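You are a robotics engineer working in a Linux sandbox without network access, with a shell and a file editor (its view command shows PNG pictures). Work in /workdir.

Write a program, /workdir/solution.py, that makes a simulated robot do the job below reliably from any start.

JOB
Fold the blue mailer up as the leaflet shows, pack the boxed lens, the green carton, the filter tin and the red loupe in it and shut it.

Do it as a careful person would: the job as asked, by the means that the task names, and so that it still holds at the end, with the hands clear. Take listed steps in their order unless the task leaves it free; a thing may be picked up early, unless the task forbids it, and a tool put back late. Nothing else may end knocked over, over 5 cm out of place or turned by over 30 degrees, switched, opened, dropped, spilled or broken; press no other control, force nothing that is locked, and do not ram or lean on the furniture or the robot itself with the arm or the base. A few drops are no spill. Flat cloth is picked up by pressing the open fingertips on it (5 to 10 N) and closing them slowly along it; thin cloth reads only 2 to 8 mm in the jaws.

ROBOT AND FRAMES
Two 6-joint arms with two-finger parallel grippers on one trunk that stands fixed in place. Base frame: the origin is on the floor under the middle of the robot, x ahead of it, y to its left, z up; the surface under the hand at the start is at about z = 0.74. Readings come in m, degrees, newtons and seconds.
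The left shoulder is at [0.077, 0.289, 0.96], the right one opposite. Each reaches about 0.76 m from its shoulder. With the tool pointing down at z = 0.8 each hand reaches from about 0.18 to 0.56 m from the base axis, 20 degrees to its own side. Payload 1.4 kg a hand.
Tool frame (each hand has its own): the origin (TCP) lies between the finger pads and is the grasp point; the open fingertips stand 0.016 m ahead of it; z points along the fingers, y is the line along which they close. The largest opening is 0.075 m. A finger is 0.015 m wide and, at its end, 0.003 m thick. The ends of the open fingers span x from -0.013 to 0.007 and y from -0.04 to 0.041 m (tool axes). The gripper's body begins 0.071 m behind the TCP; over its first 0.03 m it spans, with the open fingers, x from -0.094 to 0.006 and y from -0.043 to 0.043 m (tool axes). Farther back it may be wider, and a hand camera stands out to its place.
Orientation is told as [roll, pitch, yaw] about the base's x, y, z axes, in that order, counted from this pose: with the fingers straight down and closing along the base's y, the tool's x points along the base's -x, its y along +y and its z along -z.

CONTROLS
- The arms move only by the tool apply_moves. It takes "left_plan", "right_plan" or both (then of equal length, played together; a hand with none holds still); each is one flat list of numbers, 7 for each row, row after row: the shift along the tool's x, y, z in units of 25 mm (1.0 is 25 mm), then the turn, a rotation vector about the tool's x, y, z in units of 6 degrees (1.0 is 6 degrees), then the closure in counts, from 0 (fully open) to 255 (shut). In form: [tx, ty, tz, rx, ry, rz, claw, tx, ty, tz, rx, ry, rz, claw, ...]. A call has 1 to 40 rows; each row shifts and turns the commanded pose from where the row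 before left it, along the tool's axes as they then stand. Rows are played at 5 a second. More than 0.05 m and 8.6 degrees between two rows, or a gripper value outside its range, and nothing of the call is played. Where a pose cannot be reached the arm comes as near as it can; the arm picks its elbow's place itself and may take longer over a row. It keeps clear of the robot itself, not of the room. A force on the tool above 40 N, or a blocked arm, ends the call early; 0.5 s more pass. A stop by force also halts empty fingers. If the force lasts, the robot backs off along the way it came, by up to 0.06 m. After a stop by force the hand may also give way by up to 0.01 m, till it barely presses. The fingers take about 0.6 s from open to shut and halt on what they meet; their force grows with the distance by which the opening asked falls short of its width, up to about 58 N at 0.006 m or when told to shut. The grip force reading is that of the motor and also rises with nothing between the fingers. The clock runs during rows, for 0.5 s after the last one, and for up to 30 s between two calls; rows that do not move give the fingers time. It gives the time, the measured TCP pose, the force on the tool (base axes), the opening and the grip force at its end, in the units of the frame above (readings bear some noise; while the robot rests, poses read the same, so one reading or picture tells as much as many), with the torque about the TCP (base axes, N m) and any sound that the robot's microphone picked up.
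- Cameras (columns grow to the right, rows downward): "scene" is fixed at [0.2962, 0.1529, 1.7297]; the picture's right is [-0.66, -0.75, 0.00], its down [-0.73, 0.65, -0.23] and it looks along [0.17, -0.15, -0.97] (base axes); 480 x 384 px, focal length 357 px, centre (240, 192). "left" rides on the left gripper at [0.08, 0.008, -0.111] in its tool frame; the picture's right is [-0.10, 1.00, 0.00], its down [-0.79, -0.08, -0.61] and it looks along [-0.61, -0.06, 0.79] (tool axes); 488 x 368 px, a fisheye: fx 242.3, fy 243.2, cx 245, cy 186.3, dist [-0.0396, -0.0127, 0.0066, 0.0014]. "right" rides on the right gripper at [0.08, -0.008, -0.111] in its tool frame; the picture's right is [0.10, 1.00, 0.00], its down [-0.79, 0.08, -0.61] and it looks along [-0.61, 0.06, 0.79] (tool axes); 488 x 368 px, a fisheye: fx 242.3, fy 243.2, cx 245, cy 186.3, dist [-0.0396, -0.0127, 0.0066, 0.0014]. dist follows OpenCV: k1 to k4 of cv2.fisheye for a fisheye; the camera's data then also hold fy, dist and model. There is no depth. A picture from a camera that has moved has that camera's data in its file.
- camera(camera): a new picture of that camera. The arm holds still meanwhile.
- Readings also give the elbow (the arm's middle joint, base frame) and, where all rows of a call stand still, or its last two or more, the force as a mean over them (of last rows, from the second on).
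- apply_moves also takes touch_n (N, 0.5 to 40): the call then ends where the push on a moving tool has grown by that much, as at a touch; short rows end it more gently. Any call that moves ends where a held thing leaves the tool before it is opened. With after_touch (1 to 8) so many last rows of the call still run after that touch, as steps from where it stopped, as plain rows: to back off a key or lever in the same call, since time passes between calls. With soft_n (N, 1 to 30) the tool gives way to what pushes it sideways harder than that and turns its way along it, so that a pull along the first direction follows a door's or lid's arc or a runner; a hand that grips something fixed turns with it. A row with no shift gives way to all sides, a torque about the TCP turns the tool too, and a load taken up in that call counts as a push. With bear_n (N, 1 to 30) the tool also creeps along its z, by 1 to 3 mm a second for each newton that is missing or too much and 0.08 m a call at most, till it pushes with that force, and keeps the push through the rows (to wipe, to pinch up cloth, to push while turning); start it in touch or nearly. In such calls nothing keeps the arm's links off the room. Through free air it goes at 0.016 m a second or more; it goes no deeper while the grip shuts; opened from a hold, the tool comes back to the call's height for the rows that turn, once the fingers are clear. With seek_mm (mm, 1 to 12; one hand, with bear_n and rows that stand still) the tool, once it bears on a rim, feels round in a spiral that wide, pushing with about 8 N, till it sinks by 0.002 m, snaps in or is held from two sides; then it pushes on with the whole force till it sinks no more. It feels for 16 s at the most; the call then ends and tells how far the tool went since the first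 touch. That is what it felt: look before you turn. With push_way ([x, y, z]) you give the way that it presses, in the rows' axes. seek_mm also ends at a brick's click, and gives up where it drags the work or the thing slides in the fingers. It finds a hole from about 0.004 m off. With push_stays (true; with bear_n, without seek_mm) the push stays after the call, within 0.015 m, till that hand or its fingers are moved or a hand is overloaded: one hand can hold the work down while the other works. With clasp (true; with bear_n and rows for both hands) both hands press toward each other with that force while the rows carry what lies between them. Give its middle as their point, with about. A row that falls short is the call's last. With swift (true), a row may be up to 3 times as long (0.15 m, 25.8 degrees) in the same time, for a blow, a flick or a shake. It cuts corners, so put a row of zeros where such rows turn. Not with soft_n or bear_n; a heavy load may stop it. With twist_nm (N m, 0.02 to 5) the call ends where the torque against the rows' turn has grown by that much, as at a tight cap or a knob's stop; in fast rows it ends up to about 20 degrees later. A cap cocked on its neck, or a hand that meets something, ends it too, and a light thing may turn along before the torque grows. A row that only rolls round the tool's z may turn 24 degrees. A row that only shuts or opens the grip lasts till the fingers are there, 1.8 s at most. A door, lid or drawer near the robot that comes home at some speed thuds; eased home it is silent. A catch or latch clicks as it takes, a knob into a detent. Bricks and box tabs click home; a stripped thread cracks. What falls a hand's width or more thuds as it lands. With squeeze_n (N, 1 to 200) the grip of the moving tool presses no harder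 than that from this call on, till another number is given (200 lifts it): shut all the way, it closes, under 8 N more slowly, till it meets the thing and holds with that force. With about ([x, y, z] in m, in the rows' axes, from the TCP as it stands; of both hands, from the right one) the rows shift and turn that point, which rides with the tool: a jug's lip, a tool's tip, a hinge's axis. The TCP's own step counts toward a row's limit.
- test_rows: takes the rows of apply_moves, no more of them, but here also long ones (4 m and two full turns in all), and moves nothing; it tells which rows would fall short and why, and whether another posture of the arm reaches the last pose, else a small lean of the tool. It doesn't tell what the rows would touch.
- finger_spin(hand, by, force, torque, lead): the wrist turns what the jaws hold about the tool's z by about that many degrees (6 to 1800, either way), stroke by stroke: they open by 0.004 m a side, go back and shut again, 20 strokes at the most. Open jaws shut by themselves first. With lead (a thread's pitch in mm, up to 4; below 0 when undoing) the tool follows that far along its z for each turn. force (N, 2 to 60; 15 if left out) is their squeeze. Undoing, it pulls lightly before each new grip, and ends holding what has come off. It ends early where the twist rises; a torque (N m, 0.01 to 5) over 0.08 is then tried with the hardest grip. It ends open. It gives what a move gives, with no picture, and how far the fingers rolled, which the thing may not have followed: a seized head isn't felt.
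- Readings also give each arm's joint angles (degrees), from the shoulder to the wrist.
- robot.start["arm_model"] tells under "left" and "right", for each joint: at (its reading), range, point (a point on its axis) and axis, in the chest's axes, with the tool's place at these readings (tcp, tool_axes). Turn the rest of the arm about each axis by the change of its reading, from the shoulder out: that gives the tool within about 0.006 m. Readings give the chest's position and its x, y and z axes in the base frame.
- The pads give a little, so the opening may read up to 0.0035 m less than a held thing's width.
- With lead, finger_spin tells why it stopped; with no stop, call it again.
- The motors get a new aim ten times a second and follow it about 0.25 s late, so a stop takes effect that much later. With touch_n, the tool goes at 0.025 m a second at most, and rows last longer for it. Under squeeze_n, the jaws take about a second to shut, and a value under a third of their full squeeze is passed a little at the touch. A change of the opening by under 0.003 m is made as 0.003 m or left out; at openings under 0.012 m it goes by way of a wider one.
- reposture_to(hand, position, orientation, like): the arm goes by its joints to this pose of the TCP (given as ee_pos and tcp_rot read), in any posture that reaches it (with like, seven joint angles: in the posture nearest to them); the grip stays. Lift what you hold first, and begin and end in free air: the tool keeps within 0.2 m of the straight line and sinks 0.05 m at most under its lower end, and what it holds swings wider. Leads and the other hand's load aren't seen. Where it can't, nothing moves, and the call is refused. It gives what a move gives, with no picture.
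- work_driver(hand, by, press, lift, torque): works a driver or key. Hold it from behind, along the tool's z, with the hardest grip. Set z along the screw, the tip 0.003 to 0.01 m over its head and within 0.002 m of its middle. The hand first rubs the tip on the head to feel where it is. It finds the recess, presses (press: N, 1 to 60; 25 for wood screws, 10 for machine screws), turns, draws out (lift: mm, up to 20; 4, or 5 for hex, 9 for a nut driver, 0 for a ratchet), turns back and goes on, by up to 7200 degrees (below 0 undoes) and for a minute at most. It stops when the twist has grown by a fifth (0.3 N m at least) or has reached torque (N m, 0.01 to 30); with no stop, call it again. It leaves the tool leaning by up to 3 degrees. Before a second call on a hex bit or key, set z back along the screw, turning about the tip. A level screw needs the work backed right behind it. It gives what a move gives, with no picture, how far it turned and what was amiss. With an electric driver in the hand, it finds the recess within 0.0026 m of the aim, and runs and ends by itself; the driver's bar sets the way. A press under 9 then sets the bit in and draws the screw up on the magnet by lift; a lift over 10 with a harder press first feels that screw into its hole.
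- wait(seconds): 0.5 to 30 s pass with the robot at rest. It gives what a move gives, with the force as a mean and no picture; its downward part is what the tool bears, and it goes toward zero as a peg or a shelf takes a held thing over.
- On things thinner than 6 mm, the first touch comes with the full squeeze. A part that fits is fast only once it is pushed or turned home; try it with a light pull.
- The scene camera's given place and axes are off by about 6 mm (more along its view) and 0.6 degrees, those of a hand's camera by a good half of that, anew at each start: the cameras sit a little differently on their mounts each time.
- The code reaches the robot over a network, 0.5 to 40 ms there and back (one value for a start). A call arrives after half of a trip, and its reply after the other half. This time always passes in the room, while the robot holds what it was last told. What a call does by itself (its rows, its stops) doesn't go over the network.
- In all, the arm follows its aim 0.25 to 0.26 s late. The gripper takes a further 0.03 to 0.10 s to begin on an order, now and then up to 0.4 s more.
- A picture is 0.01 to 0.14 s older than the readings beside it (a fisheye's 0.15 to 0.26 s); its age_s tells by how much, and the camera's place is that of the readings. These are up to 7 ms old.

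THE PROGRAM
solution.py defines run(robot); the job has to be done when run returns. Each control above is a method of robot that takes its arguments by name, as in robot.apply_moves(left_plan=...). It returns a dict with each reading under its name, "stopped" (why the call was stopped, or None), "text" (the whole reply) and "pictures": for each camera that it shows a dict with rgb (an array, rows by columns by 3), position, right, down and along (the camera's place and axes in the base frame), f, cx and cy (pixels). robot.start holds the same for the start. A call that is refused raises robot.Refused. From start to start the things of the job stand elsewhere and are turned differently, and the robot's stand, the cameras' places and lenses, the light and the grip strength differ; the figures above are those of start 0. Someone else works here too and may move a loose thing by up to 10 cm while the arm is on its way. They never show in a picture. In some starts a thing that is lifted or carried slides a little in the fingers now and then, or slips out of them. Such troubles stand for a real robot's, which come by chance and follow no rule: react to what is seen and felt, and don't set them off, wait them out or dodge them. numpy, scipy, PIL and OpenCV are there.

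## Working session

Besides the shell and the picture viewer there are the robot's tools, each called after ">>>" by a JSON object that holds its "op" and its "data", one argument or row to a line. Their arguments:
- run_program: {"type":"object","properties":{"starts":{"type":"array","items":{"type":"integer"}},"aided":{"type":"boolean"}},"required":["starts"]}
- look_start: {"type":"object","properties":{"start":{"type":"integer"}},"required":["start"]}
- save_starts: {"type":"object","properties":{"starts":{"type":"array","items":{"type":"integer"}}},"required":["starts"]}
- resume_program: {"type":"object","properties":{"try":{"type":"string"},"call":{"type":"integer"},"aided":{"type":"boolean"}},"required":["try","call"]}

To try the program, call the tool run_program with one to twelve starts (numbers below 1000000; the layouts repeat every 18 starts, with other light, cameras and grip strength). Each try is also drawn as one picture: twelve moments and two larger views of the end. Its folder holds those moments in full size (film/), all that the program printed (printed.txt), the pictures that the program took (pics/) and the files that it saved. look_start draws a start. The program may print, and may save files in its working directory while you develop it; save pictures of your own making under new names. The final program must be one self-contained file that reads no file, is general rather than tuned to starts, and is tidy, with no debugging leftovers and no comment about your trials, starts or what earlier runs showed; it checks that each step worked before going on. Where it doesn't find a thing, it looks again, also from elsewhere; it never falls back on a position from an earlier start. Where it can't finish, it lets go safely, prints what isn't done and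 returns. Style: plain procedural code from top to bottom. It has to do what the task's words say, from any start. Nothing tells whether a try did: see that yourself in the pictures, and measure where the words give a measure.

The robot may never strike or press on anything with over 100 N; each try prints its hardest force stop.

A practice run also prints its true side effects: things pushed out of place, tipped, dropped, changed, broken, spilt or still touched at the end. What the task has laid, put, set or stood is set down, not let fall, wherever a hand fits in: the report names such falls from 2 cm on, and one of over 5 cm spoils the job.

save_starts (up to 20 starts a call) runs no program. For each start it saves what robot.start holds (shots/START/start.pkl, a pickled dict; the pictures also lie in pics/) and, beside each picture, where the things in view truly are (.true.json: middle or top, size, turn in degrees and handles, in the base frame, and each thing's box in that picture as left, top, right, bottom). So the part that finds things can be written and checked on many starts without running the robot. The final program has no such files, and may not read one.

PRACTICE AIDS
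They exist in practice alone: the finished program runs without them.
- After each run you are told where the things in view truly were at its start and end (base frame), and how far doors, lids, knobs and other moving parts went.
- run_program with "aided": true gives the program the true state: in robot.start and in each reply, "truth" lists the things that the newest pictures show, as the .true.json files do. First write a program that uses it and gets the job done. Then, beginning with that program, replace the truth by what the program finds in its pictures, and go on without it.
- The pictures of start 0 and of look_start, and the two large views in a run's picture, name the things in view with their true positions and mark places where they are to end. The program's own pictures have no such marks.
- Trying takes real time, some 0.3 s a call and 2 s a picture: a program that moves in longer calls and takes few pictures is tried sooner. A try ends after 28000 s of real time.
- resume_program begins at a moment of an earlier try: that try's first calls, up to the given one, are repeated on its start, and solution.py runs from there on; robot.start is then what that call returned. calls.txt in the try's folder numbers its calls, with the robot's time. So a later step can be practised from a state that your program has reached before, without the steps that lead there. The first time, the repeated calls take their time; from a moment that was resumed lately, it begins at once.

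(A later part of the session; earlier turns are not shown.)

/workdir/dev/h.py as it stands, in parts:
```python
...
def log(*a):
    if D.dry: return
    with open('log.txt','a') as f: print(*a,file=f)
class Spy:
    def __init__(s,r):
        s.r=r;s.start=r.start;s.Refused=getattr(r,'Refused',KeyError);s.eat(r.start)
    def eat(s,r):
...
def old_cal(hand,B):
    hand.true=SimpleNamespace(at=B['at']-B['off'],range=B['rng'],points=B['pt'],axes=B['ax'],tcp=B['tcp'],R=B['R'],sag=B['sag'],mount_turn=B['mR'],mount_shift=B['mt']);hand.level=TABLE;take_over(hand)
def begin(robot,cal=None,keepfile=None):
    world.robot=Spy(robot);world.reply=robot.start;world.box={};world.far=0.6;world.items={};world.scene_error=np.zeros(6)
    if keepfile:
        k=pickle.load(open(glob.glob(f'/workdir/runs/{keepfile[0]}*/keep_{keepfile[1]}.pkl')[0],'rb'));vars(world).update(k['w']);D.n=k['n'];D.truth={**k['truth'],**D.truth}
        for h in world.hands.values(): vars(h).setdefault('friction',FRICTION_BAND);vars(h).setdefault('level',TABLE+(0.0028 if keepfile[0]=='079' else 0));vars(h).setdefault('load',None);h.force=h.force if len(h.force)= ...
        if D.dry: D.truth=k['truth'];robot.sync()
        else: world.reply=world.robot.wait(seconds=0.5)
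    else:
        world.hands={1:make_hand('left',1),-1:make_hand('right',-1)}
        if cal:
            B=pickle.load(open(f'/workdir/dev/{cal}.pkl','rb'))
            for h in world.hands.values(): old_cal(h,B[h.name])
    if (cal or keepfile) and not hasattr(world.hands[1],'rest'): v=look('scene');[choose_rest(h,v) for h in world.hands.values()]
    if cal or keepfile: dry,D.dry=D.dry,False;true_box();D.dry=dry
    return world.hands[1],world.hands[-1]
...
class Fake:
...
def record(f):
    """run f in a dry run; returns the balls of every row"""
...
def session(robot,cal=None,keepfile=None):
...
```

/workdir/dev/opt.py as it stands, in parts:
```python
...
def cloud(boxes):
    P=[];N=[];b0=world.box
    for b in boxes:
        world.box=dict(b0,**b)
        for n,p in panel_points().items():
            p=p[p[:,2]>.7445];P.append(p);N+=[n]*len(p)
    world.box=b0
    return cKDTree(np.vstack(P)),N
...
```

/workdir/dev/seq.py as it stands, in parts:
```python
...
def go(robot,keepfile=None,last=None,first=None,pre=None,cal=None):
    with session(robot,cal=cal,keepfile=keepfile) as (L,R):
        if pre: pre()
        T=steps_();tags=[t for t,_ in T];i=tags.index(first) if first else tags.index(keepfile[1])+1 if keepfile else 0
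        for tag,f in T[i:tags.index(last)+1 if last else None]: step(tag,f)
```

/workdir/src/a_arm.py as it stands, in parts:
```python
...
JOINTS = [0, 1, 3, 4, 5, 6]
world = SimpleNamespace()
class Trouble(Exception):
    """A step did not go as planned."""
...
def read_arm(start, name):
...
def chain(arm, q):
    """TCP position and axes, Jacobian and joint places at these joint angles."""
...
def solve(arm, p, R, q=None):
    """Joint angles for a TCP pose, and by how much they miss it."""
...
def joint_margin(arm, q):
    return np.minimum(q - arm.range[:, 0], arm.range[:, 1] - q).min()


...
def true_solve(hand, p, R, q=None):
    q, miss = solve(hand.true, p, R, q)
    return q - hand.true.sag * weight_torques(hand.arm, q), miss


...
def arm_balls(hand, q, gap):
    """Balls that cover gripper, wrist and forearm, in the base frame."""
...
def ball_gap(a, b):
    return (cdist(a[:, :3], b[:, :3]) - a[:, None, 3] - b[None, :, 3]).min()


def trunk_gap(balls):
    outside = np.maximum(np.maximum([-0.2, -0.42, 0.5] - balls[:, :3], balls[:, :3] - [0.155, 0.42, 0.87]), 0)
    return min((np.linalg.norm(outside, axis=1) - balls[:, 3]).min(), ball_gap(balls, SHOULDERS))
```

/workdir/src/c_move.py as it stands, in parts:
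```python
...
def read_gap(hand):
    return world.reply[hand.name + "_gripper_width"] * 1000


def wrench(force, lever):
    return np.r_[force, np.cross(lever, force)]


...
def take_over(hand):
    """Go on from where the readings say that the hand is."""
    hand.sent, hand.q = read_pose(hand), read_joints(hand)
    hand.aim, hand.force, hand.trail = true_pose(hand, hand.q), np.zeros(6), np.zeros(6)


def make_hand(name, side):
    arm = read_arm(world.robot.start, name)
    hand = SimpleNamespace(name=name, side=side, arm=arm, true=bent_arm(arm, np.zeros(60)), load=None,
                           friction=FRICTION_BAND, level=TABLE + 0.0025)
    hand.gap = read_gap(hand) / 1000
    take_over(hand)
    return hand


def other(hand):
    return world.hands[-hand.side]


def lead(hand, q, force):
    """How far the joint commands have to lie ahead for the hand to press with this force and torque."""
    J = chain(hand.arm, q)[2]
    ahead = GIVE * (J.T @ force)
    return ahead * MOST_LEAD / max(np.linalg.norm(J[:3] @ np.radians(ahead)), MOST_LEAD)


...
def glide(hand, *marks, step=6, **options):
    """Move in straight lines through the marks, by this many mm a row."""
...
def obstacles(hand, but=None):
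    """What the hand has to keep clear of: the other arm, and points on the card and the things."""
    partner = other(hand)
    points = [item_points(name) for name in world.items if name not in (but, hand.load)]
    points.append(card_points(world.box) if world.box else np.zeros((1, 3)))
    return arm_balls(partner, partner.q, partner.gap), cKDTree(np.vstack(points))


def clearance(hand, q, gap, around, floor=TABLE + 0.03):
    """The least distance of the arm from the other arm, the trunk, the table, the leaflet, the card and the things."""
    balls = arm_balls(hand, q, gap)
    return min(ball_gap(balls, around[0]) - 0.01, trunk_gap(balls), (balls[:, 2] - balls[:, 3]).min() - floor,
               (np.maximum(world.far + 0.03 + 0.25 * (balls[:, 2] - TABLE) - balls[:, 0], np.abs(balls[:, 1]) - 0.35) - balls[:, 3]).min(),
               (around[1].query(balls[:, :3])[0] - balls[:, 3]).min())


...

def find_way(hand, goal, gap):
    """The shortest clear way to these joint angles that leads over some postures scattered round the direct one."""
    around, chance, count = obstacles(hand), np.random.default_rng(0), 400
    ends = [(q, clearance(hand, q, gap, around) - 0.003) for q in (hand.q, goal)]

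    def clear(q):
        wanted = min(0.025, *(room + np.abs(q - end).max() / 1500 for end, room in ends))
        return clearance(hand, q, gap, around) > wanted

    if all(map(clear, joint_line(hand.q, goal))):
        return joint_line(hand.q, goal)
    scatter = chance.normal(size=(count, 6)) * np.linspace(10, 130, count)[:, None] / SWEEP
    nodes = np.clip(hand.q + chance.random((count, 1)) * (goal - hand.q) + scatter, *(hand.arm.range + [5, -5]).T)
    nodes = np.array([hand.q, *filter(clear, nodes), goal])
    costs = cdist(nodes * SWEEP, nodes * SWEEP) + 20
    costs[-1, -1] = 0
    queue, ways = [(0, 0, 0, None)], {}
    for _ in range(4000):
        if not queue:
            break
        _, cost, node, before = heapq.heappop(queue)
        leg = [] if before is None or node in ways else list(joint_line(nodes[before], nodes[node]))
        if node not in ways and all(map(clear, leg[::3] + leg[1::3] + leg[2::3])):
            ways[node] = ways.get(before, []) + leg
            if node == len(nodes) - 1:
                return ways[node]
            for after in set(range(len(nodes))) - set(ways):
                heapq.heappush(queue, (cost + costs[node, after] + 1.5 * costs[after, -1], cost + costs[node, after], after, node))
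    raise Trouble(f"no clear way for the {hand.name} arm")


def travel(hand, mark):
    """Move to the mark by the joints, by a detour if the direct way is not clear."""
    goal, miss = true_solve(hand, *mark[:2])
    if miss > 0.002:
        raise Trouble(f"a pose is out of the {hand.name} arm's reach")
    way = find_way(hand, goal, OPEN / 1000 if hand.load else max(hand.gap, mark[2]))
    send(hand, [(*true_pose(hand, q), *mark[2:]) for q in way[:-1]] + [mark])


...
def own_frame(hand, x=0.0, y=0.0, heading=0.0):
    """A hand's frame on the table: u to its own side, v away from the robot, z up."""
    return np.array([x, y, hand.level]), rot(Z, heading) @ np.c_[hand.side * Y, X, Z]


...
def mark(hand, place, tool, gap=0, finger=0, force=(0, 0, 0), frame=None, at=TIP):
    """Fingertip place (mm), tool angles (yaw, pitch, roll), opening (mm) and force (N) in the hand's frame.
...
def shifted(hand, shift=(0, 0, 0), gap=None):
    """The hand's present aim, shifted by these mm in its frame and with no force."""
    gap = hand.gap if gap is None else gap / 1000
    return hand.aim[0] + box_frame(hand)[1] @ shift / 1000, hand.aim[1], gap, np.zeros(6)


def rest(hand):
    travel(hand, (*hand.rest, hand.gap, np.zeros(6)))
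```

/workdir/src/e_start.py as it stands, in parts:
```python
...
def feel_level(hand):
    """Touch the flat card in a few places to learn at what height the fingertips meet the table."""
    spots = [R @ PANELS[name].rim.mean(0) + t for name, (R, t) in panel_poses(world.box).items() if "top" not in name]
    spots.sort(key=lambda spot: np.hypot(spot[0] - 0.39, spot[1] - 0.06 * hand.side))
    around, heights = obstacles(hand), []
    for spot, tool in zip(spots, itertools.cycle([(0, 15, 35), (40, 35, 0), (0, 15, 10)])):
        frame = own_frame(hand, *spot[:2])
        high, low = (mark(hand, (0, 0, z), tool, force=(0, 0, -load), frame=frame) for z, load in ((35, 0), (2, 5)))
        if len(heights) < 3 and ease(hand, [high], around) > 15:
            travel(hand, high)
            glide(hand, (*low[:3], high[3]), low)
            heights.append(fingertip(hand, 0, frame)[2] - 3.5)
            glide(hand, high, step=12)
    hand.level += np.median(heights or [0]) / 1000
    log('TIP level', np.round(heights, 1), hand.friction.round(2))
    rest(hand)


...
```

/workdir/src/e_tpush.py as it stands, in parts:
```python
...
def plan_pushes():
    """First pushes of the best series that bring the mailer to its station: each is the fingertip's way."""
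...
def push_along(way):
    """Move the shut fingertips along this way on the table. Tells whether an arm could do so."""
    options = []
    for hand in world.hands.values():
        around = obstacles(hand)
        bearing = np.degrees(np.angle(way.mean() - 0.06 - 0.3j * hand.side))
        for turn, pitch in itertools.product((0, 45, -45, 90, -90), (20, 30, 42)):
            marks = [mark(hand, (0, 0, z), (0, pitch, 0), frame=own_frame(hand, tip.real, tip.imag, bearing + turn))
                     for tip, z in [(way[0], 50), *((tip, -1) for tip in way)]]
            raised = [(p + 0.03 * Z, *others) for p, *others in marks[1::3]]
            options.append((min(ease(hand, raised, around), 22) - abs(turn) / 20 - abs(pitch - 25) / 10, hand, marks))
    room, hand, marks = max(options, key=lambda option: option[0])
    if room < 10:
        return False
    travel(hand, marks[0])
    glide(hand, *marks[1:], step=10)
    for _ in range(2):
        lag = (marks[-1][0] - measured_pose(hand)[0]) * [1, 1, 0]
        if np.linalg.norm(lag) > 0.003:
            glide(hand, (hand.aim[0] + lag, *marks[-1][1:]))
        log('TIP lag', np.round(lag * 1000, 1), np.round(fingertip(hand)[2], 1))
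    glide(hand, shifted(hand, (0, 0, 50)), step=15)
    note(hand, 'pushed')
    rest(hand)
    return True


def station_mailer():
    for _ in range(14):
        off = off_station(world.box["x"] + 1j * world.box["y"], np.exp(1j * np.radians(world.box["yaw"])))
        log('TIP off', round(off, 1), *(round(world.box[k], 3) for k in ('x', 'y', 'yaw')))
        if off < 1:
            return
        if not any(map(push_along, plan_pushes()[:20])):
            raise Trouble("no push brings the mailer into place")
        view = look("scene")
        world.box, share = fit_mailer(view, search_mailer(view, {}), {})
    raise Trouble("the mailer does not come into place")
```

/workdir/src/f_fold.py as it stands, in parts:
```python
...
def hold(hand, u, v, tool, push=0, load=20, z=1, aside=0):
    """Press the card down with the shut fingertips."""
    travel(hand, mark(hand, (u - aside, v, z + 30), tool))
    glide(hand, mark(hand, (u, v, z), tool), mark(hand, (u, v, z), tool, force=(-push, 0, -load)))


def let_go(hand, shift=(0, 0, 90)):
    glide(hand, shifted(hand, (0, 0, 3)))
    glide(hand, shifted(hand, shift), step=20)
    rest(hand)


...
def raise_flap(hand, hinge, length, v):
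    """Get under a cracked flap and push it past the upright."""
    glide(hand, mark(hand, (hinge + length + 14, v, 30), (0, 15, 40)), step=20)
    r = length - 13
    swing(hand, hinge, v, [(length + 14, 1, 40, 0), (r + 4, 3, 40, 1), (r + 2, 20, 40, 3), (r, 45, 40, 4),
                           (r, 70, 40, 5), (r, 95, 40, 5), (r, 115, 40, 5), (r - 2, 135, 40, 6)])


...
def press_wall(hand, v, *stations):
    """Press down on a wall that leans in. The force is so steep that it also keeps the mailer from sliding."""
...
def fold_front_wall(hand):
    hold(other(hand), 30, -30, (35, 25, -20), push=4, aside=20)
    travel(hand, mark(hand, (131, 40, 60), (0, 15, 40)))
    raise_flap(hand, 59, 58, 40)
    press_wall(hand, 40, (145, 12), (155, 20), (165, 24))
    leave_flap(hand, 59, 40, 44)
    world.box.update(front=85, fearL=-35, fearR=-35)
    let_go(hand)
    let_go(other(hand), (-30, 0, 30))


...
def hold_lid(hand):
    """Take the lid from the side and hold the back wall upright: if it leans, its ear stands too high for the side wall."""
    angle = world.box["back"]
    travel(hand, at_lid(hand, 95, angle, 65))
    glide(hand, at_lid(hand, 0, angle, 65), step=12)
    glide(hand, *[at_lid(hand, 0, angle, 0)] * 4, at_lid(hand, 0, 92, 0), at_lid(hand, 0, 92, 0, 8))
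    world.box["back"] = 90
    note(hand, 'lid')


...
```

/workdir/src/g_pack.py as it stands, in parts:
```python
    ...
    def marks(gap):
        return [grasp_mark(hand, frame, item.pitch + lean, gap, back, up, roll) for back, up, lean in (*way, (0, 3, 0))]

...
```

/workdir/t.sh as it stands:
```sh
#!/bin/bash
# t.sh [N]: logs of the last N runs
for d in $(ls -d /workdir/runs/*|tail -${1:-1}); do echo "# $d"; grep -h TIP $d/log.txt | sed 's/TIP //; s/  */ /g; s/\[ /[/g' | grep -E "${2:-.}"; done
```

```bash
cd /workdir; cat src/a_arm.py | sed -n 1,200p; ./t.sh 1 | sed -n '/keep station/,$p' | cut -c1-150
```

```text
import heapq
import itertools
import re
from functools import lru_cache
from types import SimpleNamespace

import cv2
import numpy as np
from scipy.ndimage import map_coordinates
from scipy.optimize import least_squares
from scipy.spatial import cKDTree
from scipy.spatial.distance import cdist
from scipy.spatial.transform import Rotation

TABLE = 0.74
X, Y, Z = np.eye(3)
DOWN = np.diag([-1.0, 1.0, -1.0])
SHOULDERS = np.array([[0.07, side * 0.295, z, 0.08] for side in (1, -1) for z in (0.9, 0.96)])
JOINTS = [0, 1, 3, 4, 5, 6]
world = SimpleNamespace()


class Trouble(Exception):
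    """A step did not go as planned."""


# ---------------------------------------------------------------- geometry

def rot(axis, degrees):
    x, y, z = axis
    c, s = np.cos(np.radians(degrees)), np.sin(np.radians(degrees))
    k = 1 - c
    return np.array([[c + x * x * k, x * y * k - z * s, x * z * k + y * s],
                     [y * x * k + z * s, c + y * y * k, y * z * k - x * s],
                     [z * x * k - y * s, z * y * k + x * s, c + z * z * k]])


def rotvec(R):
    return Rotation.from_matrix(R).as_rotvec()


def from_rotvec(v):
    return Rotation.from_rotvec(v).as_matrix()


def polar(radius, degrees):
    return radius * np.cos(np.radians(degrees)), radius * np.sin(np.radians(degrees))


def wrap(degrees, period=360):
    return (degrees + period / 2) % period - period / 2


def between(a, b, share):
    """The pose that lies this share of the way from pose a to pose b."""
    return a[0] + (b[0] - a[0]) * share, a[1] @ from_rotvec(rotvec(a[1].T @ b[1]) * share)


def steps(a, b, length, degrees):
    """How many steps of this length and turn lead from pose a to pose b."""
    turn = np.degrees(np.linalg.norm(rotvec(a[1].T @ b[1])))
    return int(np.ceil(max(np.linalg.norm(b[0] - a[0]) / length, turn / degrees, 1)))


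# ---------------------------------------------------------------- arm model

def read_arm(start, name):
    model, chest = start["arm_model"][name], np.array(start["chest position"])
    axes = np.array(model["axis"])[JOINTS]
    return SimpleNamespace(
        at=np.array(model["at"])[JOINTS], range=np.array(model["range"])[JOINTS],
        points=np.array(model["point"])[JOINTS] + chest, axes=axes / np.linalg.norm(axes, axis=1)[:, None],
        tcp=np.array(model["tcp"]) + chest, R=Rotation.from_matrix(np.array(model["tool_axes"]).T).as_matrix())


def chain(arm, q):
    """TCP position and axes, Jacobian and joint places at these joint angles."""
    R, t, points, axes = np.eye(3), np.zeros(3), [], []
    for point, axis, angle in zip(arm.points, arm.axes, q - arm.at):
        points.append(R @ point + t)
        axes.append(R @ axis)
        r = rot(axis, angle)
        t, R = t + R @ (point - r @ point), R @ r
    p, points, axes = R @ arm.tcp + t, np.array(points), np.array(axes)
    return p, R @ arm.R, np.vstack([np.cross(axes, p - points).T, axes.T]), points


def solve(arm, p, R, q=None):
    """Joint angles for a TCP pose, and by how much they miss it."""
    if q is None:
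        wrist, elbow = p - 0.19 * R[:, 2] - arm.points[0], arm.points[3] - arm.points[0]
        swing = np.degrees(np.arctan2(wrist[1], wrist[0]) - np.arctan2(elbow[1], elbow[0]))
        q = np.array([arm.at[0] + swing * arm.axes[0][2], 45, 90, 40, 90, 0])
        x = chain(arm, q)[1].T @ R[:, 0]
        q[5] = np.clip(np.degrees(np.arctan2(x[1], x[0])) * np.sign(arm.axes[5] @ arm.R[:, 2]), -117, 117)
    for _ in range(40):
        p0, R0, J, _ = chain(arm, q)
        error = np.r_[p - p0, 0.2 * rotvec(R @ R0.T)]
        if np.linalg.norm(error) < 2e-5:
            break
        J[3:] *= 0.2
        change = np.degrees(np.linalg.solve(J.T @ J + 1e-5 * np.eye(6), J.T @ error))
        q = np.clip(q + change * min(1, 25 / np.abs(change).max()), *arm.range.T)
    return q, np.linalg.norm(error)


def joint_margin(arm, q):
    return np.minimum(q - arm.range[:, 0], arm.range[:, 1] - q).min()


def weight_torques(arm, q):
    p, R, J, joints = chain(arm, q)
    centres = (joints[1:3].mean(0), joints[2:4].mean(0), joints[4], p - R @ [0.04, 0, 0.11])
    torques = np.zeros(6)
    for centre, mass, n in zip(centres, (1.0, 0.9, 0.4, 0.75), (2, 3, 4, 6)):
        lever = centre - joints[:n]
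        torques[:n] -= 9.81 * mass * (lever[:, 1] * J[3, :n] - lever[:, 0] * J[4, :n])
    return torques


# Spread of the terms of bent_arm: joint offsets, axis turns, link shifts, sag, camera mount, tool mount.
BEND_SPREAD = np.repeat([2, 0.5, 0.25, 3, 1, 0.1, 0.15, 0.5, 0.4, 3, 0.3, 1], [6, 3, 15, 3, 15, 1, 2, 3, 3, 3, 3, 3])


def bent_arm(arm, terms):
    """The arm as it truly is, given its deviations from the nominal model (degrees and mm)."""
    turns = from_rotvec(np.cumsum(np.radians(terms[6:24].reshape(6, 3)), 0))
    links = np.diff(np.vstack([arm.points, arm.tcp]), axis=0)
    shifts = np.vstack([terms[24:42].reshape(6, 3), arm.R @ terms[57:60]]) / 1000
    places = np.cumsum(np.vstack([arm.points[0], np.einsum("nij,nj->ni", turns, links)]) + shifts, 0)
    return SimpleNamespace(
        at=arm.at - terms[:6], range=arm.range, points=places[:6], axes=np.einsum("nij,nj->ni", turns, arm.axes),
        tcp=places[6], R=turns[5] @ arm.R @ from_rotvec(np.radians(terms[54:57])),
        sag=terms[42:48] + [0, 0.06, 0.06, 0.7, 0.7, 0.7],
        mount_turn=from_rotvec(np.radians(terms[48:51])), mount_shift=terms[51:54] / 1000)


def true_pose(hand, q):
    return chain(hand.true, q + hand.true.sag * weight_torques(hand.arm, q))[:2]


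def true_solve(hand, p, R, q=None):
    q, miss = solve(hand.true, p, R, q)
    return q - hand.true.sag * weight_torques(hand.arm, q), miss


def beads(a, b, radius, count):
    return [[*point, radius] for point in np.linspace(a, b, count)]


@lru_cache
def hand_balls(gap):
    """Balls (x, y, z, radius) that cover the gripper, in the tool frame."""
    balls = []
    for side in (-1, 1):
        y = side * (gap * 500 + np.array([2, 4, 6, 5, 9, 7, 12, 9]))
        balls += [[3, y[0], 10, 4], [-1, y[1], 0, 7], [-5, y[2], -15, 10], [-20, y[3], -17, 8]]
        balls += beads([-6, y[4], -33], [-40, y[5], -35], 11, 3) + beads([-7, y[6], -52], [-68, y[7], -54], 13, 4)
    for y in (-31, 0, 31):
        balls += beads([-7, y, -78], [-81, y, -78], 15, 4)
    balls += beads([-44, 0, -110], [-44, 0, -165], 33, 3) + beads([0, 0, -135], [62, 0, -122], 11, 4)
    return np.array(balls + [[88, 0, -119, 22]]) / 1000


def arm_balls(hand, q, gap):
    """Balls that cover gripper, wrist and forearm, in the base frame."""
    p, R, _, joints = chain(hand.true, q)
    balls = hand_balls(gap)
    wrist = p + R @ [-0.044, 0, -0.166]
    arm = beads(joints[2], joints[3], 0.042, 7) + beads(joints[3], wrist, 0.042, 3)
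    arm += beads(joints[4], joints[4] + 0.9 * (joints[4] - wrist), 0.042, 2)
    return np.vstack([np.c_[balls[:, :3] @ R.T + p, balls[:, 3]], arm])


def ball_gap(a, b):
    return (cdist(a[:, :3], b[:, :3]) - a[:, None, 3] - b[None, :, 3]).min()


def trunk_gap(balls):
    outside = np.maximum(np.maximum([-0.2, -0.42, 0.5] - balls[:, :3], balls[:, :3] - [0.155, 0.42, 0.87]), 0)
    return min((np.linalg.norm(outside, axis=1) - balls[:, 3]).min(), ball_gap(balls, SHOULDERS))


== keep station call 208 
214 r 1.5 [112 29 20] F [11 -1 -2] g58 o26 front=16
215 r 3 [110 30 26] F [10 1 -2] g58 o25 front=24
216 r crack [101 27 40] F [12 -1 4] g58 o24 front=41
== keep crack call 223 front=16
229 l 1.5 [279 0 18] F [11 1 -2] g58 o22 tuck=19
230 l crack [258 -2 45] F [9 0 8] g58 o20 tuck=56
234 l (36, 135) [204 -3 22] F [3 0 4] g0 o20 tuck=144
235 l (35, 178) [197 -5 8] F [5 -3 22] g0 o20 tuck=172
236 l (45, 60) [253 -1 40] F [0 -1 0] g0 o21 tuck=94
== keep tuck call 243 
249 l lifted [177 -3 132] F [1 -6 -1] g2 o19 back=33 lid=12 tuck=77
252 l rest [262 2 18] F [0 1 -1] g0 o19 back=10 lid=0 tuck=85
253 l (140, 42) [165 1 94] F [2 0 0] g0 o20 back=37 lid=12
254 l (43, 126) [20 -1 43] F [3 -1 3] g0 o19 back=134 lid=-1
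255 l (143, 14) [14 -2 36] F [4 -3 16] g0 o19 back=142 lid=-14 tuck=87 bearR=-16 bearL=-16
259 l (165, 24) [8 -6 24] F [8 -4 29] g0 o1 back=154 lid=-1 tuck=75 bearR=-42 bearL=-42
260 l (54, 60) [85 -2 45] F [0 0 0] g0 o1 back=91 bearR=-26 bearL=-26
== keep back call 264 
FAIL Trouble no clear way for the left arm | find_way:171 < travel:179 < hold:5 < fold_front_wall:130 < <lambda>:33 < step:131 | l:[362. -150. 170.] F
```

```bash
cd /workdir; sed -i "s#glob.glob(f'/workdir/runs/{keepfile\[0\]}\*/keep#glob.glob(f'/workdir/runs/{keepfile[0]}*/keep#" dev/h.py; cat > /tmp/t.py <<'E'
exec(open('/workdir/dev/opt.py').read())
with session(Fake(4),keepfile=('093_start4','back')) as (L,R):
    print({k:round(v,3) for k,v in world.box.items()})
    hand=R
    def f():
        travel(hand, mark(hand, (131, 40, 60), (0, 15, 40)))
        raise_flap(hand, 59, 58, 40)
        press_wall(hand, 40, (145, 12), (155, 20), (165, 24))
    path=record(f);P=np.vstack(path[::2]);TP=cKDTree(P[:,:3])
    T=cloud([dict(back=b,front=fr,fearL=e,fearR=e) for b,fr,e in((80,90,0),(88,130,0),(96,165,-30))])
    res=[]
    for u,v in ((25,-30),(30,-60),(25,-80),(25,-110),(35,-110)):
      for tool in itertools.product((0,20,35,50,70,90),(15,25,35,45),(-30,-20,-10,0,10,20)):
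        g=[]
        for z in(1,30):
            m=mark(L,(u,v,z),tool);q,e=true_solve(L,*m[:2])
            if e>1e-3: g=[-99];break
            B=arm_balls(L,q,0);g+=[(T[0].query(B[:,:3])[0]-B[:,3]).min()*1e3+3,joint_margin(L.arm,q)*2,ball_gap(B,P)*1e3-10,trunk_gap(arm_balls(L,q+lead(L,q,wrench(-20*Z,m[1]@TIP)),0))*1e3]
        res.append((round(min(g)),u,v,tool,np.round(g)))
    for r in sorted(res,key=lambda r:-r[0])[:8]: print(*r)
    print([r for r in res if r[1:4]==(25,-30,(35,25,-20))])
E
time python3 /tmp/t.py
```

```text
{'x': np.float64(0.389), 'y': np.float64(-0.018), 'yaw': np.float64(-9.969), 'front': 15.8, 'back': 91.3, 'lid': -1.0, 'tuck': 74.9, 'fearR': 1.0, 'bearR': -26.3, 'outerR': 0.0, 'topR': 0.4, 'innerR': 0.1, 'wingR': 1.3, 'fearL': -0.1, 'bearL': -26.3, 'outerL': 0.3, 'topL': -0.3, 'innerL': -0.0, 'wingL': 0.1}
3 25 -80 (70, 15, -30) [ 3. 97. 12. 12.  5. 98. 16. 19.]
0 30 -60 (70, 15, -30) [  3. 101.  10.  31.   0. 103.  10.  35.]
0 25 -80 (50, 25, -30) [ 3. 95. 16.  4.  0. 97. 14.  5.]
0 25 -110 (70, 15, -20) [ 2. 95. 22. 16. -0. 98. 28. 25.]
-1 25 -80 (70, 15, -20) [  1. 106.  12.  42.  -1. 108.  15.  50.]
-1 25 -110 (50, 15, -20) [  5. 111.  15.  -1.   2. 113.  15.  -0.]
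-2 25 -80 (90, 15, -30) [ 1. 79. 26.  7. -2. 80. 31. 13.]
-2 25 -80 (90, 15, -20) [-2. 95. 18. 34. -2. 97. 24. 35.]
[(-22, 25, -30, (35, 25, -20), array([-19., 128.,  -7.,  39., -22., 130.,  -4.,  40.]))]
real	0m5.005s
user	0m4.554s
sys	0m0.522s
```

```bash
cd /workdir; cat > /tmp/t.py <<'E'
exec(open('/workdir/dev/opt.py').read())
with session(Fake(4),keepfile=('093_start4','back')) as (L,R):
  for bx in (dict(x=.39,y=-.02,yaw=-10),):
    world.box.update(bx)
    hand=R
    def f():
        travel(hand, mark(hand, (131, 40, 60), (0, 15, 40)))
        raise_flap(hand, 59, 58, 40)
        press_wall(hand, 40, (145, 12), (155, 20), (165, 24))
    path=record(f);P=np.vstack(path[::3])
    T=cloud([dict(back=b,front=fr,fearL=e,fearR=e) for b,fr,e in((82,90,0),(88,130,0),(92,165,-30))])
    res=[]
    for u,v in ((15,-60),(25,-60),(15,-80),(25,-80),(20,-105)):
      for tool in itertools.product((35,50,60,70,80,90),(5,10,15,20,25),(-40,-35,-30,-25,-20)):
        g=[]
        for z in(1,30):
            m=mark(L,(u,v,z),tool);q,e=true_solve(L,*m[:2])
            if e>1e-3: g=[-99];break
            B=arm_balls(L,q,0);d,i=T[0].query(B[:,:3]);d-=B[:,3];g+=[d.min()*1e3+3,ball_gap(B,P)*1e3-5,trunk_gap(arm_balls(L,q+lead(L,q,wrench(-20*Z,m[1]@TIP)),0))*1e3]
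        res.append((round(min(g)),u,v,tool,np.round(g),T[1][i[d.argmin()]],d.argmin(),len(B)))
    for r in sorted(res,key=lambda r:-r[0])[:8]: print(*r)
E
time python3 /tmp/t.py
```

```text
11 20 -105 (90, 15, -20) [11. 30. 13. 11. 36. 14.] wingL 39 54
8 15 -80 (60, 25, -25) [ 8. 21. 17. 10. 24. 24.] wingL 30 54
8 20 -105 (60, 20, -20) [ 8. 28. 13.  8. 31. 14.] wingL 30 54
8 20 -105 (80, 15, -20) [ 8. 24. 18. 12. 30. 25.] wingL 30 54
7 15 -80 (50, 25, -20) [ 7. 12. 14.  9. 13. 15.] wingL 30 54
7 15 -80 (60, 20, -20) [ 7. 12. 34. 13. 15. 35.] wingL 30 54
7 25 -80 (60, 20, -25) [ 7. 20. 25.  7. 23. 29.] wingL 30 54
7 25 -80 (90, 15, -30) [ 8. 31.  9.  7. 36. 15.] wingL 30 54
real	0m4.915s
user	0m4.749s
sys	0m0.305s
```

```bash
cd /workdir; tail -3 runs/093_start0/calls.txt | cut -c1-400; grep FAIL runs/093_start0/log.txt | cut -c280-
```

```text
133 186.0 s apply_moves
134 188.4 s apply_moves
135 190.6 s apply_moves
degrees) l:[  -0. -258.    5.] F[-0.6, 0.1, 7.9] q[ 46.  30. 122.  10.  94.  46.]  r:[ 390. -175.  175.] F[-0.1, -0.6, -1.0] q[-15.  -3. 119.  54.  90.  -0.] X=554 Y=-23 yaw=78
```

```bash
cd /workdir; cat > /tmp/t.py <<'E'
exec(open('/workdir/dev/h.py').read())
s=Fake(0).start;a=read_arm(s,'left');print(a.range.T)
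for e in(0,5,10,15,20,30):
    q=np.array([0,89,e,0,90,0.]);j=chain(a,q)[3];print(e,np.linalg.norm(j[3]-j[1]).round(4),end=' ')
E
python3 /tmp/t.py; ./t.sh 2 | sed -n '/keep clear/,/FAIL/p' | head -24 | cut -c1-120; cat src/d_see.py
```

```text
[[-148.  -88.    2.  -88.    2. -118.]
 [ 173.  118.  175.   88.  178.  118.]]
0 0.5125 5 0.5147 10 0.516 15 0.5162 20 0.5155 30 0.5111 == keep clear call 182 
off 8.9 0.421 0.05 146.247
lag [-23.9 -4. -0. ] 6.2
lag [-2. 9.9 -0. ] 3.0
187 l pushed [-29 -236 48] F [1 1 -1] g0 o0 X=420 Y=31 yaw=151
off 7.5 0.415 0.037 152.578
lag [-8. 0. -0.] 2.3
lag [-1.2 0.9 -0. ] 2.3
193 l pushed [56 -133 47] F [1 -1 0] g0 o1 X=390 Y=-1 yaw=161
off 5.4 0.387 0.004 162.787
lag [9.2 -0.2 -0. ] 7.7
lag [-1.4 2.6 -0. ] 7.7
FAIL Trouble a pose is out of the left arm's reach | send:98 < send:83 < glide:109 < push_along:81 < station_mailer:93 <
== keep clear call 182 
off 2.8 0.367 0.019 -4.379
lag [2.8 -9.5 -0. ] 5.3
lag [-0.4 -0.8 -0. ] 5.3
186 r pushed [-177 -69 44] F [0 0 -1] g0 o1 X=372 Y=21
off 2.3 0.371 0.011 -4.902
lag [1.3 -9.4 -0. ] 5.9
lag [-1.6 -0.5 -0. ] 5.9
192 r pushed [-177 -70 43] F [0 0 -1] g0 o1 X=378 Y=11
off 1.7 0.376 0.001 -5.25
lag [1.1 -11. -0. ] 5.5
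# ---------------------------------------------------------------- seeing

def look(name):
    """A new picture, with its camera's true place."""
    picture = world.robot.camera(camera=name)["pictures"][name]
    R = Rotation.from_matrix(np.c_[picture["right"], picture["down"], picture["along"]]).as_matrix()
    view = SimpleNamespace(
        R=R, t=np.array(picture["position"]), dist=picture.get("dist") if name != "scene" else None,
        focal=np.array([picture["f"], picture.get("fy", picture["f"])]), centre=np.array([picture["cx"], picture["cy"]]),
        rgb=cv2.GaussianBlur(np.float32(picture["rgb"]), (0, 0), 0.6))
    hand = next((hand for hand in world.hands.values() if hand.name == name), None)
    if hand:
        p, R = read_pose(hand)
        view.q, view.mount = read_joints(hand), (R.T @ view.R, R.T @ (view.t - p))
        view.R, view.t = hand_camera(hand, view)
    else:
        view.R, view.t = nudged(view, world.scene_error)
    balls = [blocking_balls(arm, read_joints(arm), read_gap(arm) / 1000) for arm in world.hands.values()]
    view.free = free_pixels(view, np.vstack(balls))
    view.blue = (view.rgb[..., 2] - view.rgb[..., 0]) / (view.rgb.sum(2) + 30)
    return view


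def hand_camera(hand, view):
    p, R = true_pose(hand, view.q)
    return R @ hand.true.mount_turn @ view.mount[0], p + R @ (view.mount[1] + hand.true.mount_shift)


def nudged(view, error):
    """The camera's axes and place after a small turn (degrees) and shift (mm)."""
    return from_rotvec(np.radians(error[:3])) @ view.R, view.t + error[3:] / 1000


def blocking_balls(hand, q, gap):
    joints = chain(hand.true, q)[3]
    return np.vstack([arm_balls(hand, q, gap), beads(joints[1], joints[2], 0.055, 6)]) + [0, 0, 0, 0.004]


def free_pixels(view, balls):
    """1 where the picture is not hidden by these balls, else 0."""
    free = np.zeros(view.rgb.shape[:2], np.float32)
    free[4:-4, 4:-4] = 1
    if view.dist is not None:
        free *= np.linalg.norm(np.dstack(np.indices(free.shape))[..., ::-1] - view.centre, axis=2) < 235
    depths = (balls[:, :3] - view.t) @ view.R[:, 2]
    for ball, depth in zip(balls, depths):
        if depth > 0.06:
            radius = view.focal[0] * ball[3] / (depth if view.dist is None else np.linalg.norm(ball[:3] - view.t))
            cv2.circle(free, np.int32(project(view, ball[:3])), int(radius + 1.5), 0, -1)
    return free


def project(view, points, pose=None):
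    R, t = pose or (view.R, view.t)
    local = (points - t) @ R
    if view.dist is None:
        return view.centre + view.focal * local[..., :2] / local[..., 2:]
    aside = np.linalg.norm(local[..., :2], axis=-1, keepdims=True) + 1e-9
    angle = np.minimum(np.arctan2(aside, local[..., 2:]), 1.6)
    return view.centre + view.focal * local[..., :2] / aside * angle * np.polyval([*view.dist[::-1], 1], angle ** 2)


def sample(image, pixels, outside=np.nan):
    """The image's values at these pixels."""
    if image.ndim == 3:
        return np.stack([sample(image[..., k], pixels, outside) for k in range(image.shape[2])], -1)
    return map_coordinates(image, [pixels[..., 1], pixels[..., 0]], order=1, cval=outside)


def descend(errors, x, spread, rounds, scale=np.inf):
    """Least squares with a prior round zero; errors beyond the scale count less. Gives the fit and its covariance."""
    for _ in range(rounds):
        r = errors(x)
        J = np.column_stack([(errors(x + step) - r) / step.sum() for step in np.diag(spread) / 100])
        weighted = J.T / (1 + (r / scale) ** 2)
        covariance = np.linalg.inv(weighted @ J + np.diag(spread ** -2.0))
        x = x - covariance @ (weighted @ r + x / spread ** 2)
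    return x, covariance


def paint(shape, loops):
    """A picture of the filled loops."""
    image = np.zeros(shape[:2], np.uint8)
    for loop in loops:
        cv2.fillPoly(image, [np.int32(loop * 16)], 255, cv2.LINE_AA, 4)
    return np.float32(image) / 255


def card_rims(box, eye):
    """For each panel, points round the face that is turned to the eye."""
    return [PANELS[name].rim @ R.T + t + 0.0015 * R[:, 2] * np.tanh(300 * (eye - t) @ R[:, 2])
            for name, (R, t) in panel_poses(box).items()]


def card_loops(view, box, pose=None):
    """The panels' outlines in the picture."""
    pose = pose or (view.R, view.t)
    return [project(view, rim, pose) for rim in card_rims(box, pose[1])]


def find_edges(view, pixels, normals, reach):
    """How far out along its normal the blue card ends at each pixel; nan where no such edge is seen."""
    offsets = np.arange(-reach - 2.5, reach + 2.6, 0.5)
    lines = pixels[:, None] + offsets[:, None] * normals[:, None]
    blue, colour = sample(view.blue, lines), sample(view.rgb, lines)
    light = colour.mean(2)
    fall = np.nan_to_num(blue[:, :-10] - blue[:, 10:]) * (light[:, 10:] > np.maximum(0.9 * light[:, :-10], 40))
    first = (fall * np.exp(-(offsets[5:-5] / reach) ** 2 / 3)).argmax(1)
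    across = np.take_along_axis(colour, (first[:, None] + np.arange(11))[..., None], 1)
    change = across[:, -1] - across[:, 0]
    outer = np.einsum("nsc,nc->ns", across - across[:, :1], change) / ((change ** 2).sum(1)[:, None] + 1e-6)
    found = offsets[first] + 0.5 * ((1 - np.clip(outer, 0, 1)).sum(1) - 0.5)
    return np.where(fall[np.arange(len(first)), first] > 0.06, found, np.nan)


def fit_outline(view, scene, spread, reaches):
    """Fit the card's outline to the picture. scene(x) gives the mailer and the camera's pose for the unknowns x.

    Gives x, its covariance, and the count and the share of the outline's points that then lie on an edge.
    """
    x = np.zeros(len(spread))
    for reach in reaches:
        loops = card_loops(view, *scene(x))
        pixels, card = np.vstack(loops), paint(view.rgb.shape, loops)
        normals = np.vstack([np.roll(loop, 1, 0) - np.roll(loop, -1, 0) for loop in loops]) @ [[0, 1], [-1, 0]]
        normals /= np.linalg.norm(normals, axis=1)[:, None] + 1e-9
        sides = [np.max([sample(card, pixels + way * far * normals, 1) for far in (2, 3.5, 5)], 0) > 0.3 for way in (1, -1)]
        normals[sides[0]] *= -1
        outline = np.flatnonzero((sides[0] != sides[1]) & (sample(view.free, pixels, 0) > 0.9))
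        found = find_edges(view, pixels[outline], normals[outline], reach)
        used, found = outline[np.isfinite(found)], found[np.isfinite(found)]
        noise = max(reach / 4, 0.6)

        def errors(x):
            return (((np.vstack(card_loops(view, *scene(x))) - pixels)[used] * normals[used]).sum(1) - found) / noise

        x, covariance = descend(errors, x, spread, 3, 1)
    hits = (np.abs(errors(x)) * noise < 1).sum()
    return x, covariance, hits, hits / max(len(outline), 1)


def table_grid(pitch):
    """Points all over the table's top, as rows along x and columns along y."""
    xs, ys = np.meshgrid(np.arange(0.05, 0.9, pitch), np.arange(-0.7, 0.65, pitch), indexing="ij")
    return np.dstack([xs, ys, np.full_like(xs, TABLE)])


def blue_votes(view):
    """For each pixel 1 if it is as blue as the card, -1 if it is not, and 0 if it is hidden."""
    pixels = project(view, table_grid(0.02)[12:30, 15:55])
    table = np.median(sample(view.blue, pixels[sample(view.free, pixels, 0) > 0.9]))
    return np.clip((view.blue - table) / 0.08 - 1, -1, 1) * view.free


def search_mailer(view, box):
    """The place and turn at which a mailer that is folded like this one best covers the blue in the picture."""
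    pitch, half = 0.005, 64
    grid = table_grid(pitch)
    votes, best = np.pad(sample(blue_votes(view), project(view, grid), 0), half), (-np.inf,)
    for yaw in range(-180, 180, 4):
        rims = card_rims(dict(box, x=0.4, y=0, yaw=yaw), view.t)
        shadows = [view.t + (rim - view.t) * (view.t[2] - TABLE) / (view.t[2] - rim[:, 2:]) for rim in rims]
        shape = paint((2 * half + 1,) * 2, [(shadow[:, 1::-1] - [0, 0.4]) / pitch + half for shadow in shadows])
        scores = cv2.matchTemplate(np.float32(votes), shape, cv2.TM_CCORR)
        best = max(best, (scores.max(), *grid.reshape(-1, 3)[scores.argmax(), :2], yaw))
    return dict(box, x=best[1], y=best[2], yaw=best[3])


def scan_mailer(view, box, spreads):
    """Try the unknowns one by one for the values at which the mailer best covers the blue."""
    votes, box, first = blue_votes(view), dict(box), box

    def score(name, change):
        trial = dict(box, **{name: first.get(name, 0) + change * spreads[name]})
        return (paint(votes.shape, card_loops(view, trial)) * votes).sum() - 6 * change ** 2

    for name in [*spreads] * 2:
        box[name] = first.get(name, 0) + spreads[name] * max(np.linspace(-3, 3, 19), key=lambda change: score(name, change))
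    return box


def fit_mailer(view, box, loose, shift=8):
    """The mailer as the picture shows it, and the share of its outline that fits.

    loose gives the spread of the fold angles that may have changed, shift that of the place in mm.
    """
    spreads = dict(x=shift / 1000, y=shift / 1000, yaw=shift / 2, **loose)
    box = scan_mailer(view, box, spreads)

    def scene(x):
        return dict(box, **{name: box[name] + change for name, change in zip(spreads, x)}), (view.R, view.t)

    x, _, hits, share = fit_outline(view, scene, np.array([*spreads.values()], float), (5, 3, 2, 2))
    return scene(x)[0], share if hits > 40 else 0


def find_leaflet(view):
    """How far away the leaflet's foot is, to judge by the nearest of its blue drawings."""
    grid = table_grid(0.005)
    card = cv2.dilate(paint(view.rgb.shape, card_loops(view, world.box)), np.ones((7, 7)))
    blue = sample(blue_votes(view) - card, project(view, grid), 0) > 0.3
    blue = cv2.erode(np.uint8(blue & (np.abs(grid[..., 1]) < 0.3) & (grid[..., 0] > 0.58)), np.ones((5, 7)))
    return grid[blue > 0, 0].min() - 0.04 if blue.any() else 0.6
```

```bash
cd /workdir; cat > /tmp/e.py <<'E'
import sys;sys.path.insert(0,'/workdir/dev');from ed import *
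sub('src/a_arm.py','''    axes = np.array(model["axis"])[JOINTS]
''','''    axes, limits = np.array(model["axis"])[JOINTS], np.array(model["range"])[JOINTS]
    limits[2, 0] = 24       # with a straighter elbow the arm reaches no farther
''')
sub('src/a_arm.py','range=np.array(model["range"])[JOINTS],\n        points','range=limits,\n        points')
C='src/c_move.py'
sub(C,'''            take_over(hand)
            raise Trouble(f"a pose is out of the {hand.name} arm's reach")
    if miss''','''            command_present_pose(hand)
            raise Trouble(f"the {hand.name} arm fell short of a pose")
    if miss''')
sub(C,'''def make_hand(''','''def command_present_pose(hand):
    """After a row that fell short the commanded pose is not known: set it anew."""
    place, turn, joints = (list(map(float, world.reply[hand.name + key])) for key in ("_ee_pos", "_tcp_rot", "_joint angles"))
    take_over(hand)
    with suppress(world.robot.Refused):
        world.reply = world.robot.reposture_to(hand=hand.name, position=place, orientation=turn, like=joints)


def make_hand(''')
sub('src/a_arm.py','from functools','from contextlib import suppress\nfrom functools')
fun(C,'ease','''
def ease(hand, marks, around=None):
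    """How well the arm can take these poses: its least room (mm) or twice its least joint margin (degrees)."""
    q, rooms = None, []
    for p, R, gap, force in marks:
        q, miss = true_solve(hand, p, R, q)
        if miss > 0.001:
            return -100
        rooms += [2 * joint_margin(hand.arm, q), 1000 * trunk_gap(arm_balls(hand, q + lead(hand, q, force), gap))]
        rooms += [1000 * clearance(hand, q, gap, around, 0)] if around else []
    return min(rooms)
''')
sub(C,'def find_way(hand, goal, gap):','def find_way(hand, goal, gap, margin):')
sub(C,'wanted = min(0.025, *(room + np.abs(q - end).max() / 1500 for end, room in ends))','wanted = min(margin, *(room + np.abs(q - end).max() * margin / 38 for end, room in ends))')
sub(C,'''    raise Trouble(f"no clear way for the {hand.name} arm")
''','''    if margin > 0.01:
        return find_way(hand, goal, gap, 0.008)
    raise Trouble(f"no clear way for the {hand.name} arm")
''')
sub(C,'else max(hand.gap, mark[2]))','else max(hand.gap, mark[2]), 0.025)')
fun(C,'withdraw','''
def withdraw():
    """After a trouble: let go of the card, draw both hands back along their fingers and bring them to rest."""
    hands = sorted(world.hands.values(), key=lambda hand: -np.linalg.norm(hand.aim[0] - hand.rest[0]))
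    for hand in hands:
        with suppress(Trouble):
            gap = hand.gap * 1000 if hand.load else max(read_gap(hand), 20)
            glide(hand, *[shifted(hand, gap=gap)] * 3)
            if hand.aim[0][2] < hand.rest[0][2] - 0.02:
                glide(hand, (hand.aim[0] - 0.03 * hand.aim[1][:, 2] + 0.04 * Z, *shifted(hand)[1:]), step=10)
    for hand in hands * 2:
        with suppress(Trouble):
            rest(hand)
''')
sub('src/e_start.py','ease(hand, [high], around) > 15:','min(ease(hand, [high], around), ease(hand, [low]) - 15) > 15:')
P='src/e_tpush.py'
sub(P,'''(0, pitch, 0), frame=own_frame(hand, tip.real, tip.imag, bearing + turn))
                     for tip, z in [(way[0], 50), *((tip, -1) for tip in way)]]''','''(0, pitch, 0), force=(0, 0, -load), frame=own_frame(hand, tip.real, tip.imag, bearing + turn))
                     for tip, z, load in [(way[0], 50, 0), *((tip, 0, 2.5) for tip in way)]]''')
sub(P,'options.append((min(ease(hand, raised, around), 22)','options.append((min(ease(hand, raised, around), ease(hand, marks[1::4]) - 5, 22)')
sub(P,'''        if not any(map(push_along, plan_pushes()[:20])):
            raise Trouble("no push brings the mailer into place")
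''','''        try:
            if not any(map(push_along, plan_pushes()[:20])):
                break
        except Trouble as trouble:
            log('TIP retry', trouble)
            withdraw()
''')
sub('src/f_fold.py','hold(other(hand), 30, -30, (35, 25, -20), push=4, aside=20)','hold(other(hand), 18, -80, (62, 22, -23), push=4, aside=10)')
sub('src/f_fold.py','let_go(other(hand), (-30, 0, 30))','let_go(other(hand), (-10, -10, 70))')
sub('dev/h.py',"s.Refused=getattr(r,'Refused',KeyError)","s.Refused=getattr(r,'Refused',KeyError)")
E
python3 /tmp/e.py; cat > solution.py <<'E'
exec(open('/workdir/dev/seq.py').read())
def run(robot): go(robot,('093_start4','back'),last='wingR')
if __name__=='__main__': run(Fake(4))
E
cd /tmp && time python3 /workdir/solution.py | cut -c1-200 | grep -v -E "lockR|earsR|sideR|crackR|wingR'"
```

```text
TIP FAIL Trouble no clear way for the left arm | find_way:182 < find_way:181 < travel:190 < hold:5 < fold_front_wall:130 < <lambda>:33 < step:131 |  l:[ 361. -153.  172.] F[-0.9, -0.7, -0.1] q[-19.  -
real	0m5.583s
user	0m5.662s
sys	0m0.089s
```

```bash
cd /workdir; cat > /tmp/t.py <<'E'
exec(open('/workdir/dev/opt.py').read())
with session(Fake(4),keepfile=('093_start4','back')) as (L,R):
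    A=obstacles(L);T=cloud([{}])
    def rep(q):
        B=arm_balls(L,q,0);d,i=T[0].query(B[:,:3]);d-=B[:,3]
        return f"c{clearance(L,q,0,A)*1e3:.0f} card{d.min()*1e3:.0f}{T[1][i[d.argmin()]]}#{d.argmin()} trunk{trunk_gap(B)*1e3:.0f} oth{ball_gap(B,A[0])*1e3:.0f} q{np.round(q)}"
    print(rep(L.q))
    for pl,t in [((8,-80,31),(62,22,-23)),((8,-90,71),(62,22,-23)),((-10,-100,100),(62,15,-15)),((0,-130,100),(62,10,-10)),((40,-160,130),(62,0,0)),((0,-120,200),(62,0,0))]:
        q,e=true_solve(L,*mark(L,pl,t)[:2]);print(pl,round(e*1e3),rep(q))
E
time python3 /tmp/t.py
```

```text
c50 card280lid#22 trunk50 oth513 q[-19.  -1. 117.  58.  87.   2.]
(8, -80, 31) 0 c4 card17wingL#38 trunk62 oth228 q[ 56.  28. 124.   4. 102. -18.]
(8, -90, 71) 0 c13 card13tuck#31 trunk57 oth229 q[ 57.  20. 123.  13. 103. -17.]
(-10, -100, 100) 0 c18 card18tuck#30 trunk81 oth197 q[ 57.  24. 106.  36.  98. -13.]
(0, -130, 100) 0 c31 card31tuck#30 trunk70 oth199 q[ 57.  23. 106.  43.  94. -10.]
(40, -160, 130) 0 c22 card22wingL#13 trunk76 oth225 q[ 53.  22. 101.  62.  87. -13.]
(0, -120, 200) 0 c48 card48tuck#11 trunk134 oth182 q[ 53.  32.  69.  83.  87. -13.]
real	0m0.540s
user	0m0.694s
sys	0m0.044s
```

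```bash
cd /workdir; cat > /tmp/e.py <<'E'
import sys;sys.path.insert(0,'/workdir/dev');from ed import *
C='src/c_move.py'
sub(C,'''    nodes = np.array([hand.q, *filter(clear, nodes), goal])
''','''    raised = [solve(hand.arm, p + height * Z, R, q)[0] for q, (p, R, _, _) in ((q, chain(hand.arm, q)) for q, _ in ends)
              for height in (0.04, 0.08, 0.13, 0.18, 0.24)]
    nodes = np.array([hand.q, *filter(clear, [*raised, *nodes]), goal])
''')
E
python3 /tmp/e.py; cd /tmp && time python3 /workdir/solution.py | cut -c1-200 | grep -v -E "lockR|earsR|sideR|crackR|wingR'"
```

```text
  near ('front', 'r', 'other') (17, array([25, 40, 30]))
  near ('turn', 'l', 'front') (-2, array([-62, -28,  28]))
  near ('turn', 'l', 'tuck') (-24, array([ 10, -69,  32]))
  near ('earsL', 'r', 'front') (-8, array([ 30, -58,  25]))
  near ('earsL', 'l', 'bearL') (-3, array([126,  71,  18]))
  near ('earsL', 'l', 'fearL') (-6, array([123, -76,  18]))
  near ('earsL', 'l', 'front') (-1, array([ 53, -51,  18]))
  near ('crackL', 'r', 'front') (-8, array([ 30, -58,  25]))
  near ('crackL', 'r', 'tuck') (3, array([ 30, -58,  25]))
  near ('sideL', 'r', 'lid') (-6, array([ 62,  59, 102]))
  near ('lockL', 'l', 'tuck') (-10, array([78, 14, 46]))
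  near ('lockL', 'l', 'bearL') (-6, array([90, 14, 13]))
  near ('lockL', 'l', 'trunk') (9, array([110, -56, 108]))
  near ('lockL', 'r', 'lid') (-6, array([ 62,  59, 102]))
  near ('wingL', 'r', 'front') (-8, array([ 30, -58,  25]))
  near ('wingL', 'l', 'wingL') (-10, array([ 55,  55, 102]))
  near ('wingL', 'r', 'tuck') (3, array([ 30, -58,  25]))
real	0m17.859s
user	0m17.983s
sys	0m0.067s
```

```bash
cd /workdir; sed -i 's/at_lid(hand, 0, 92, 0), at_lid(hand, 0, 92, 0, 8)/at_lid(hand, 0, 90, 0), at_lid(hand, 0, 90, 0, 8)/' src/f_fold.py; cat > solution.py <<'E'
exec(open('/workdir/dev/seq.py').read())
def run(robot): go(robot,last='wingR')
E
```

```text
(no output)
```

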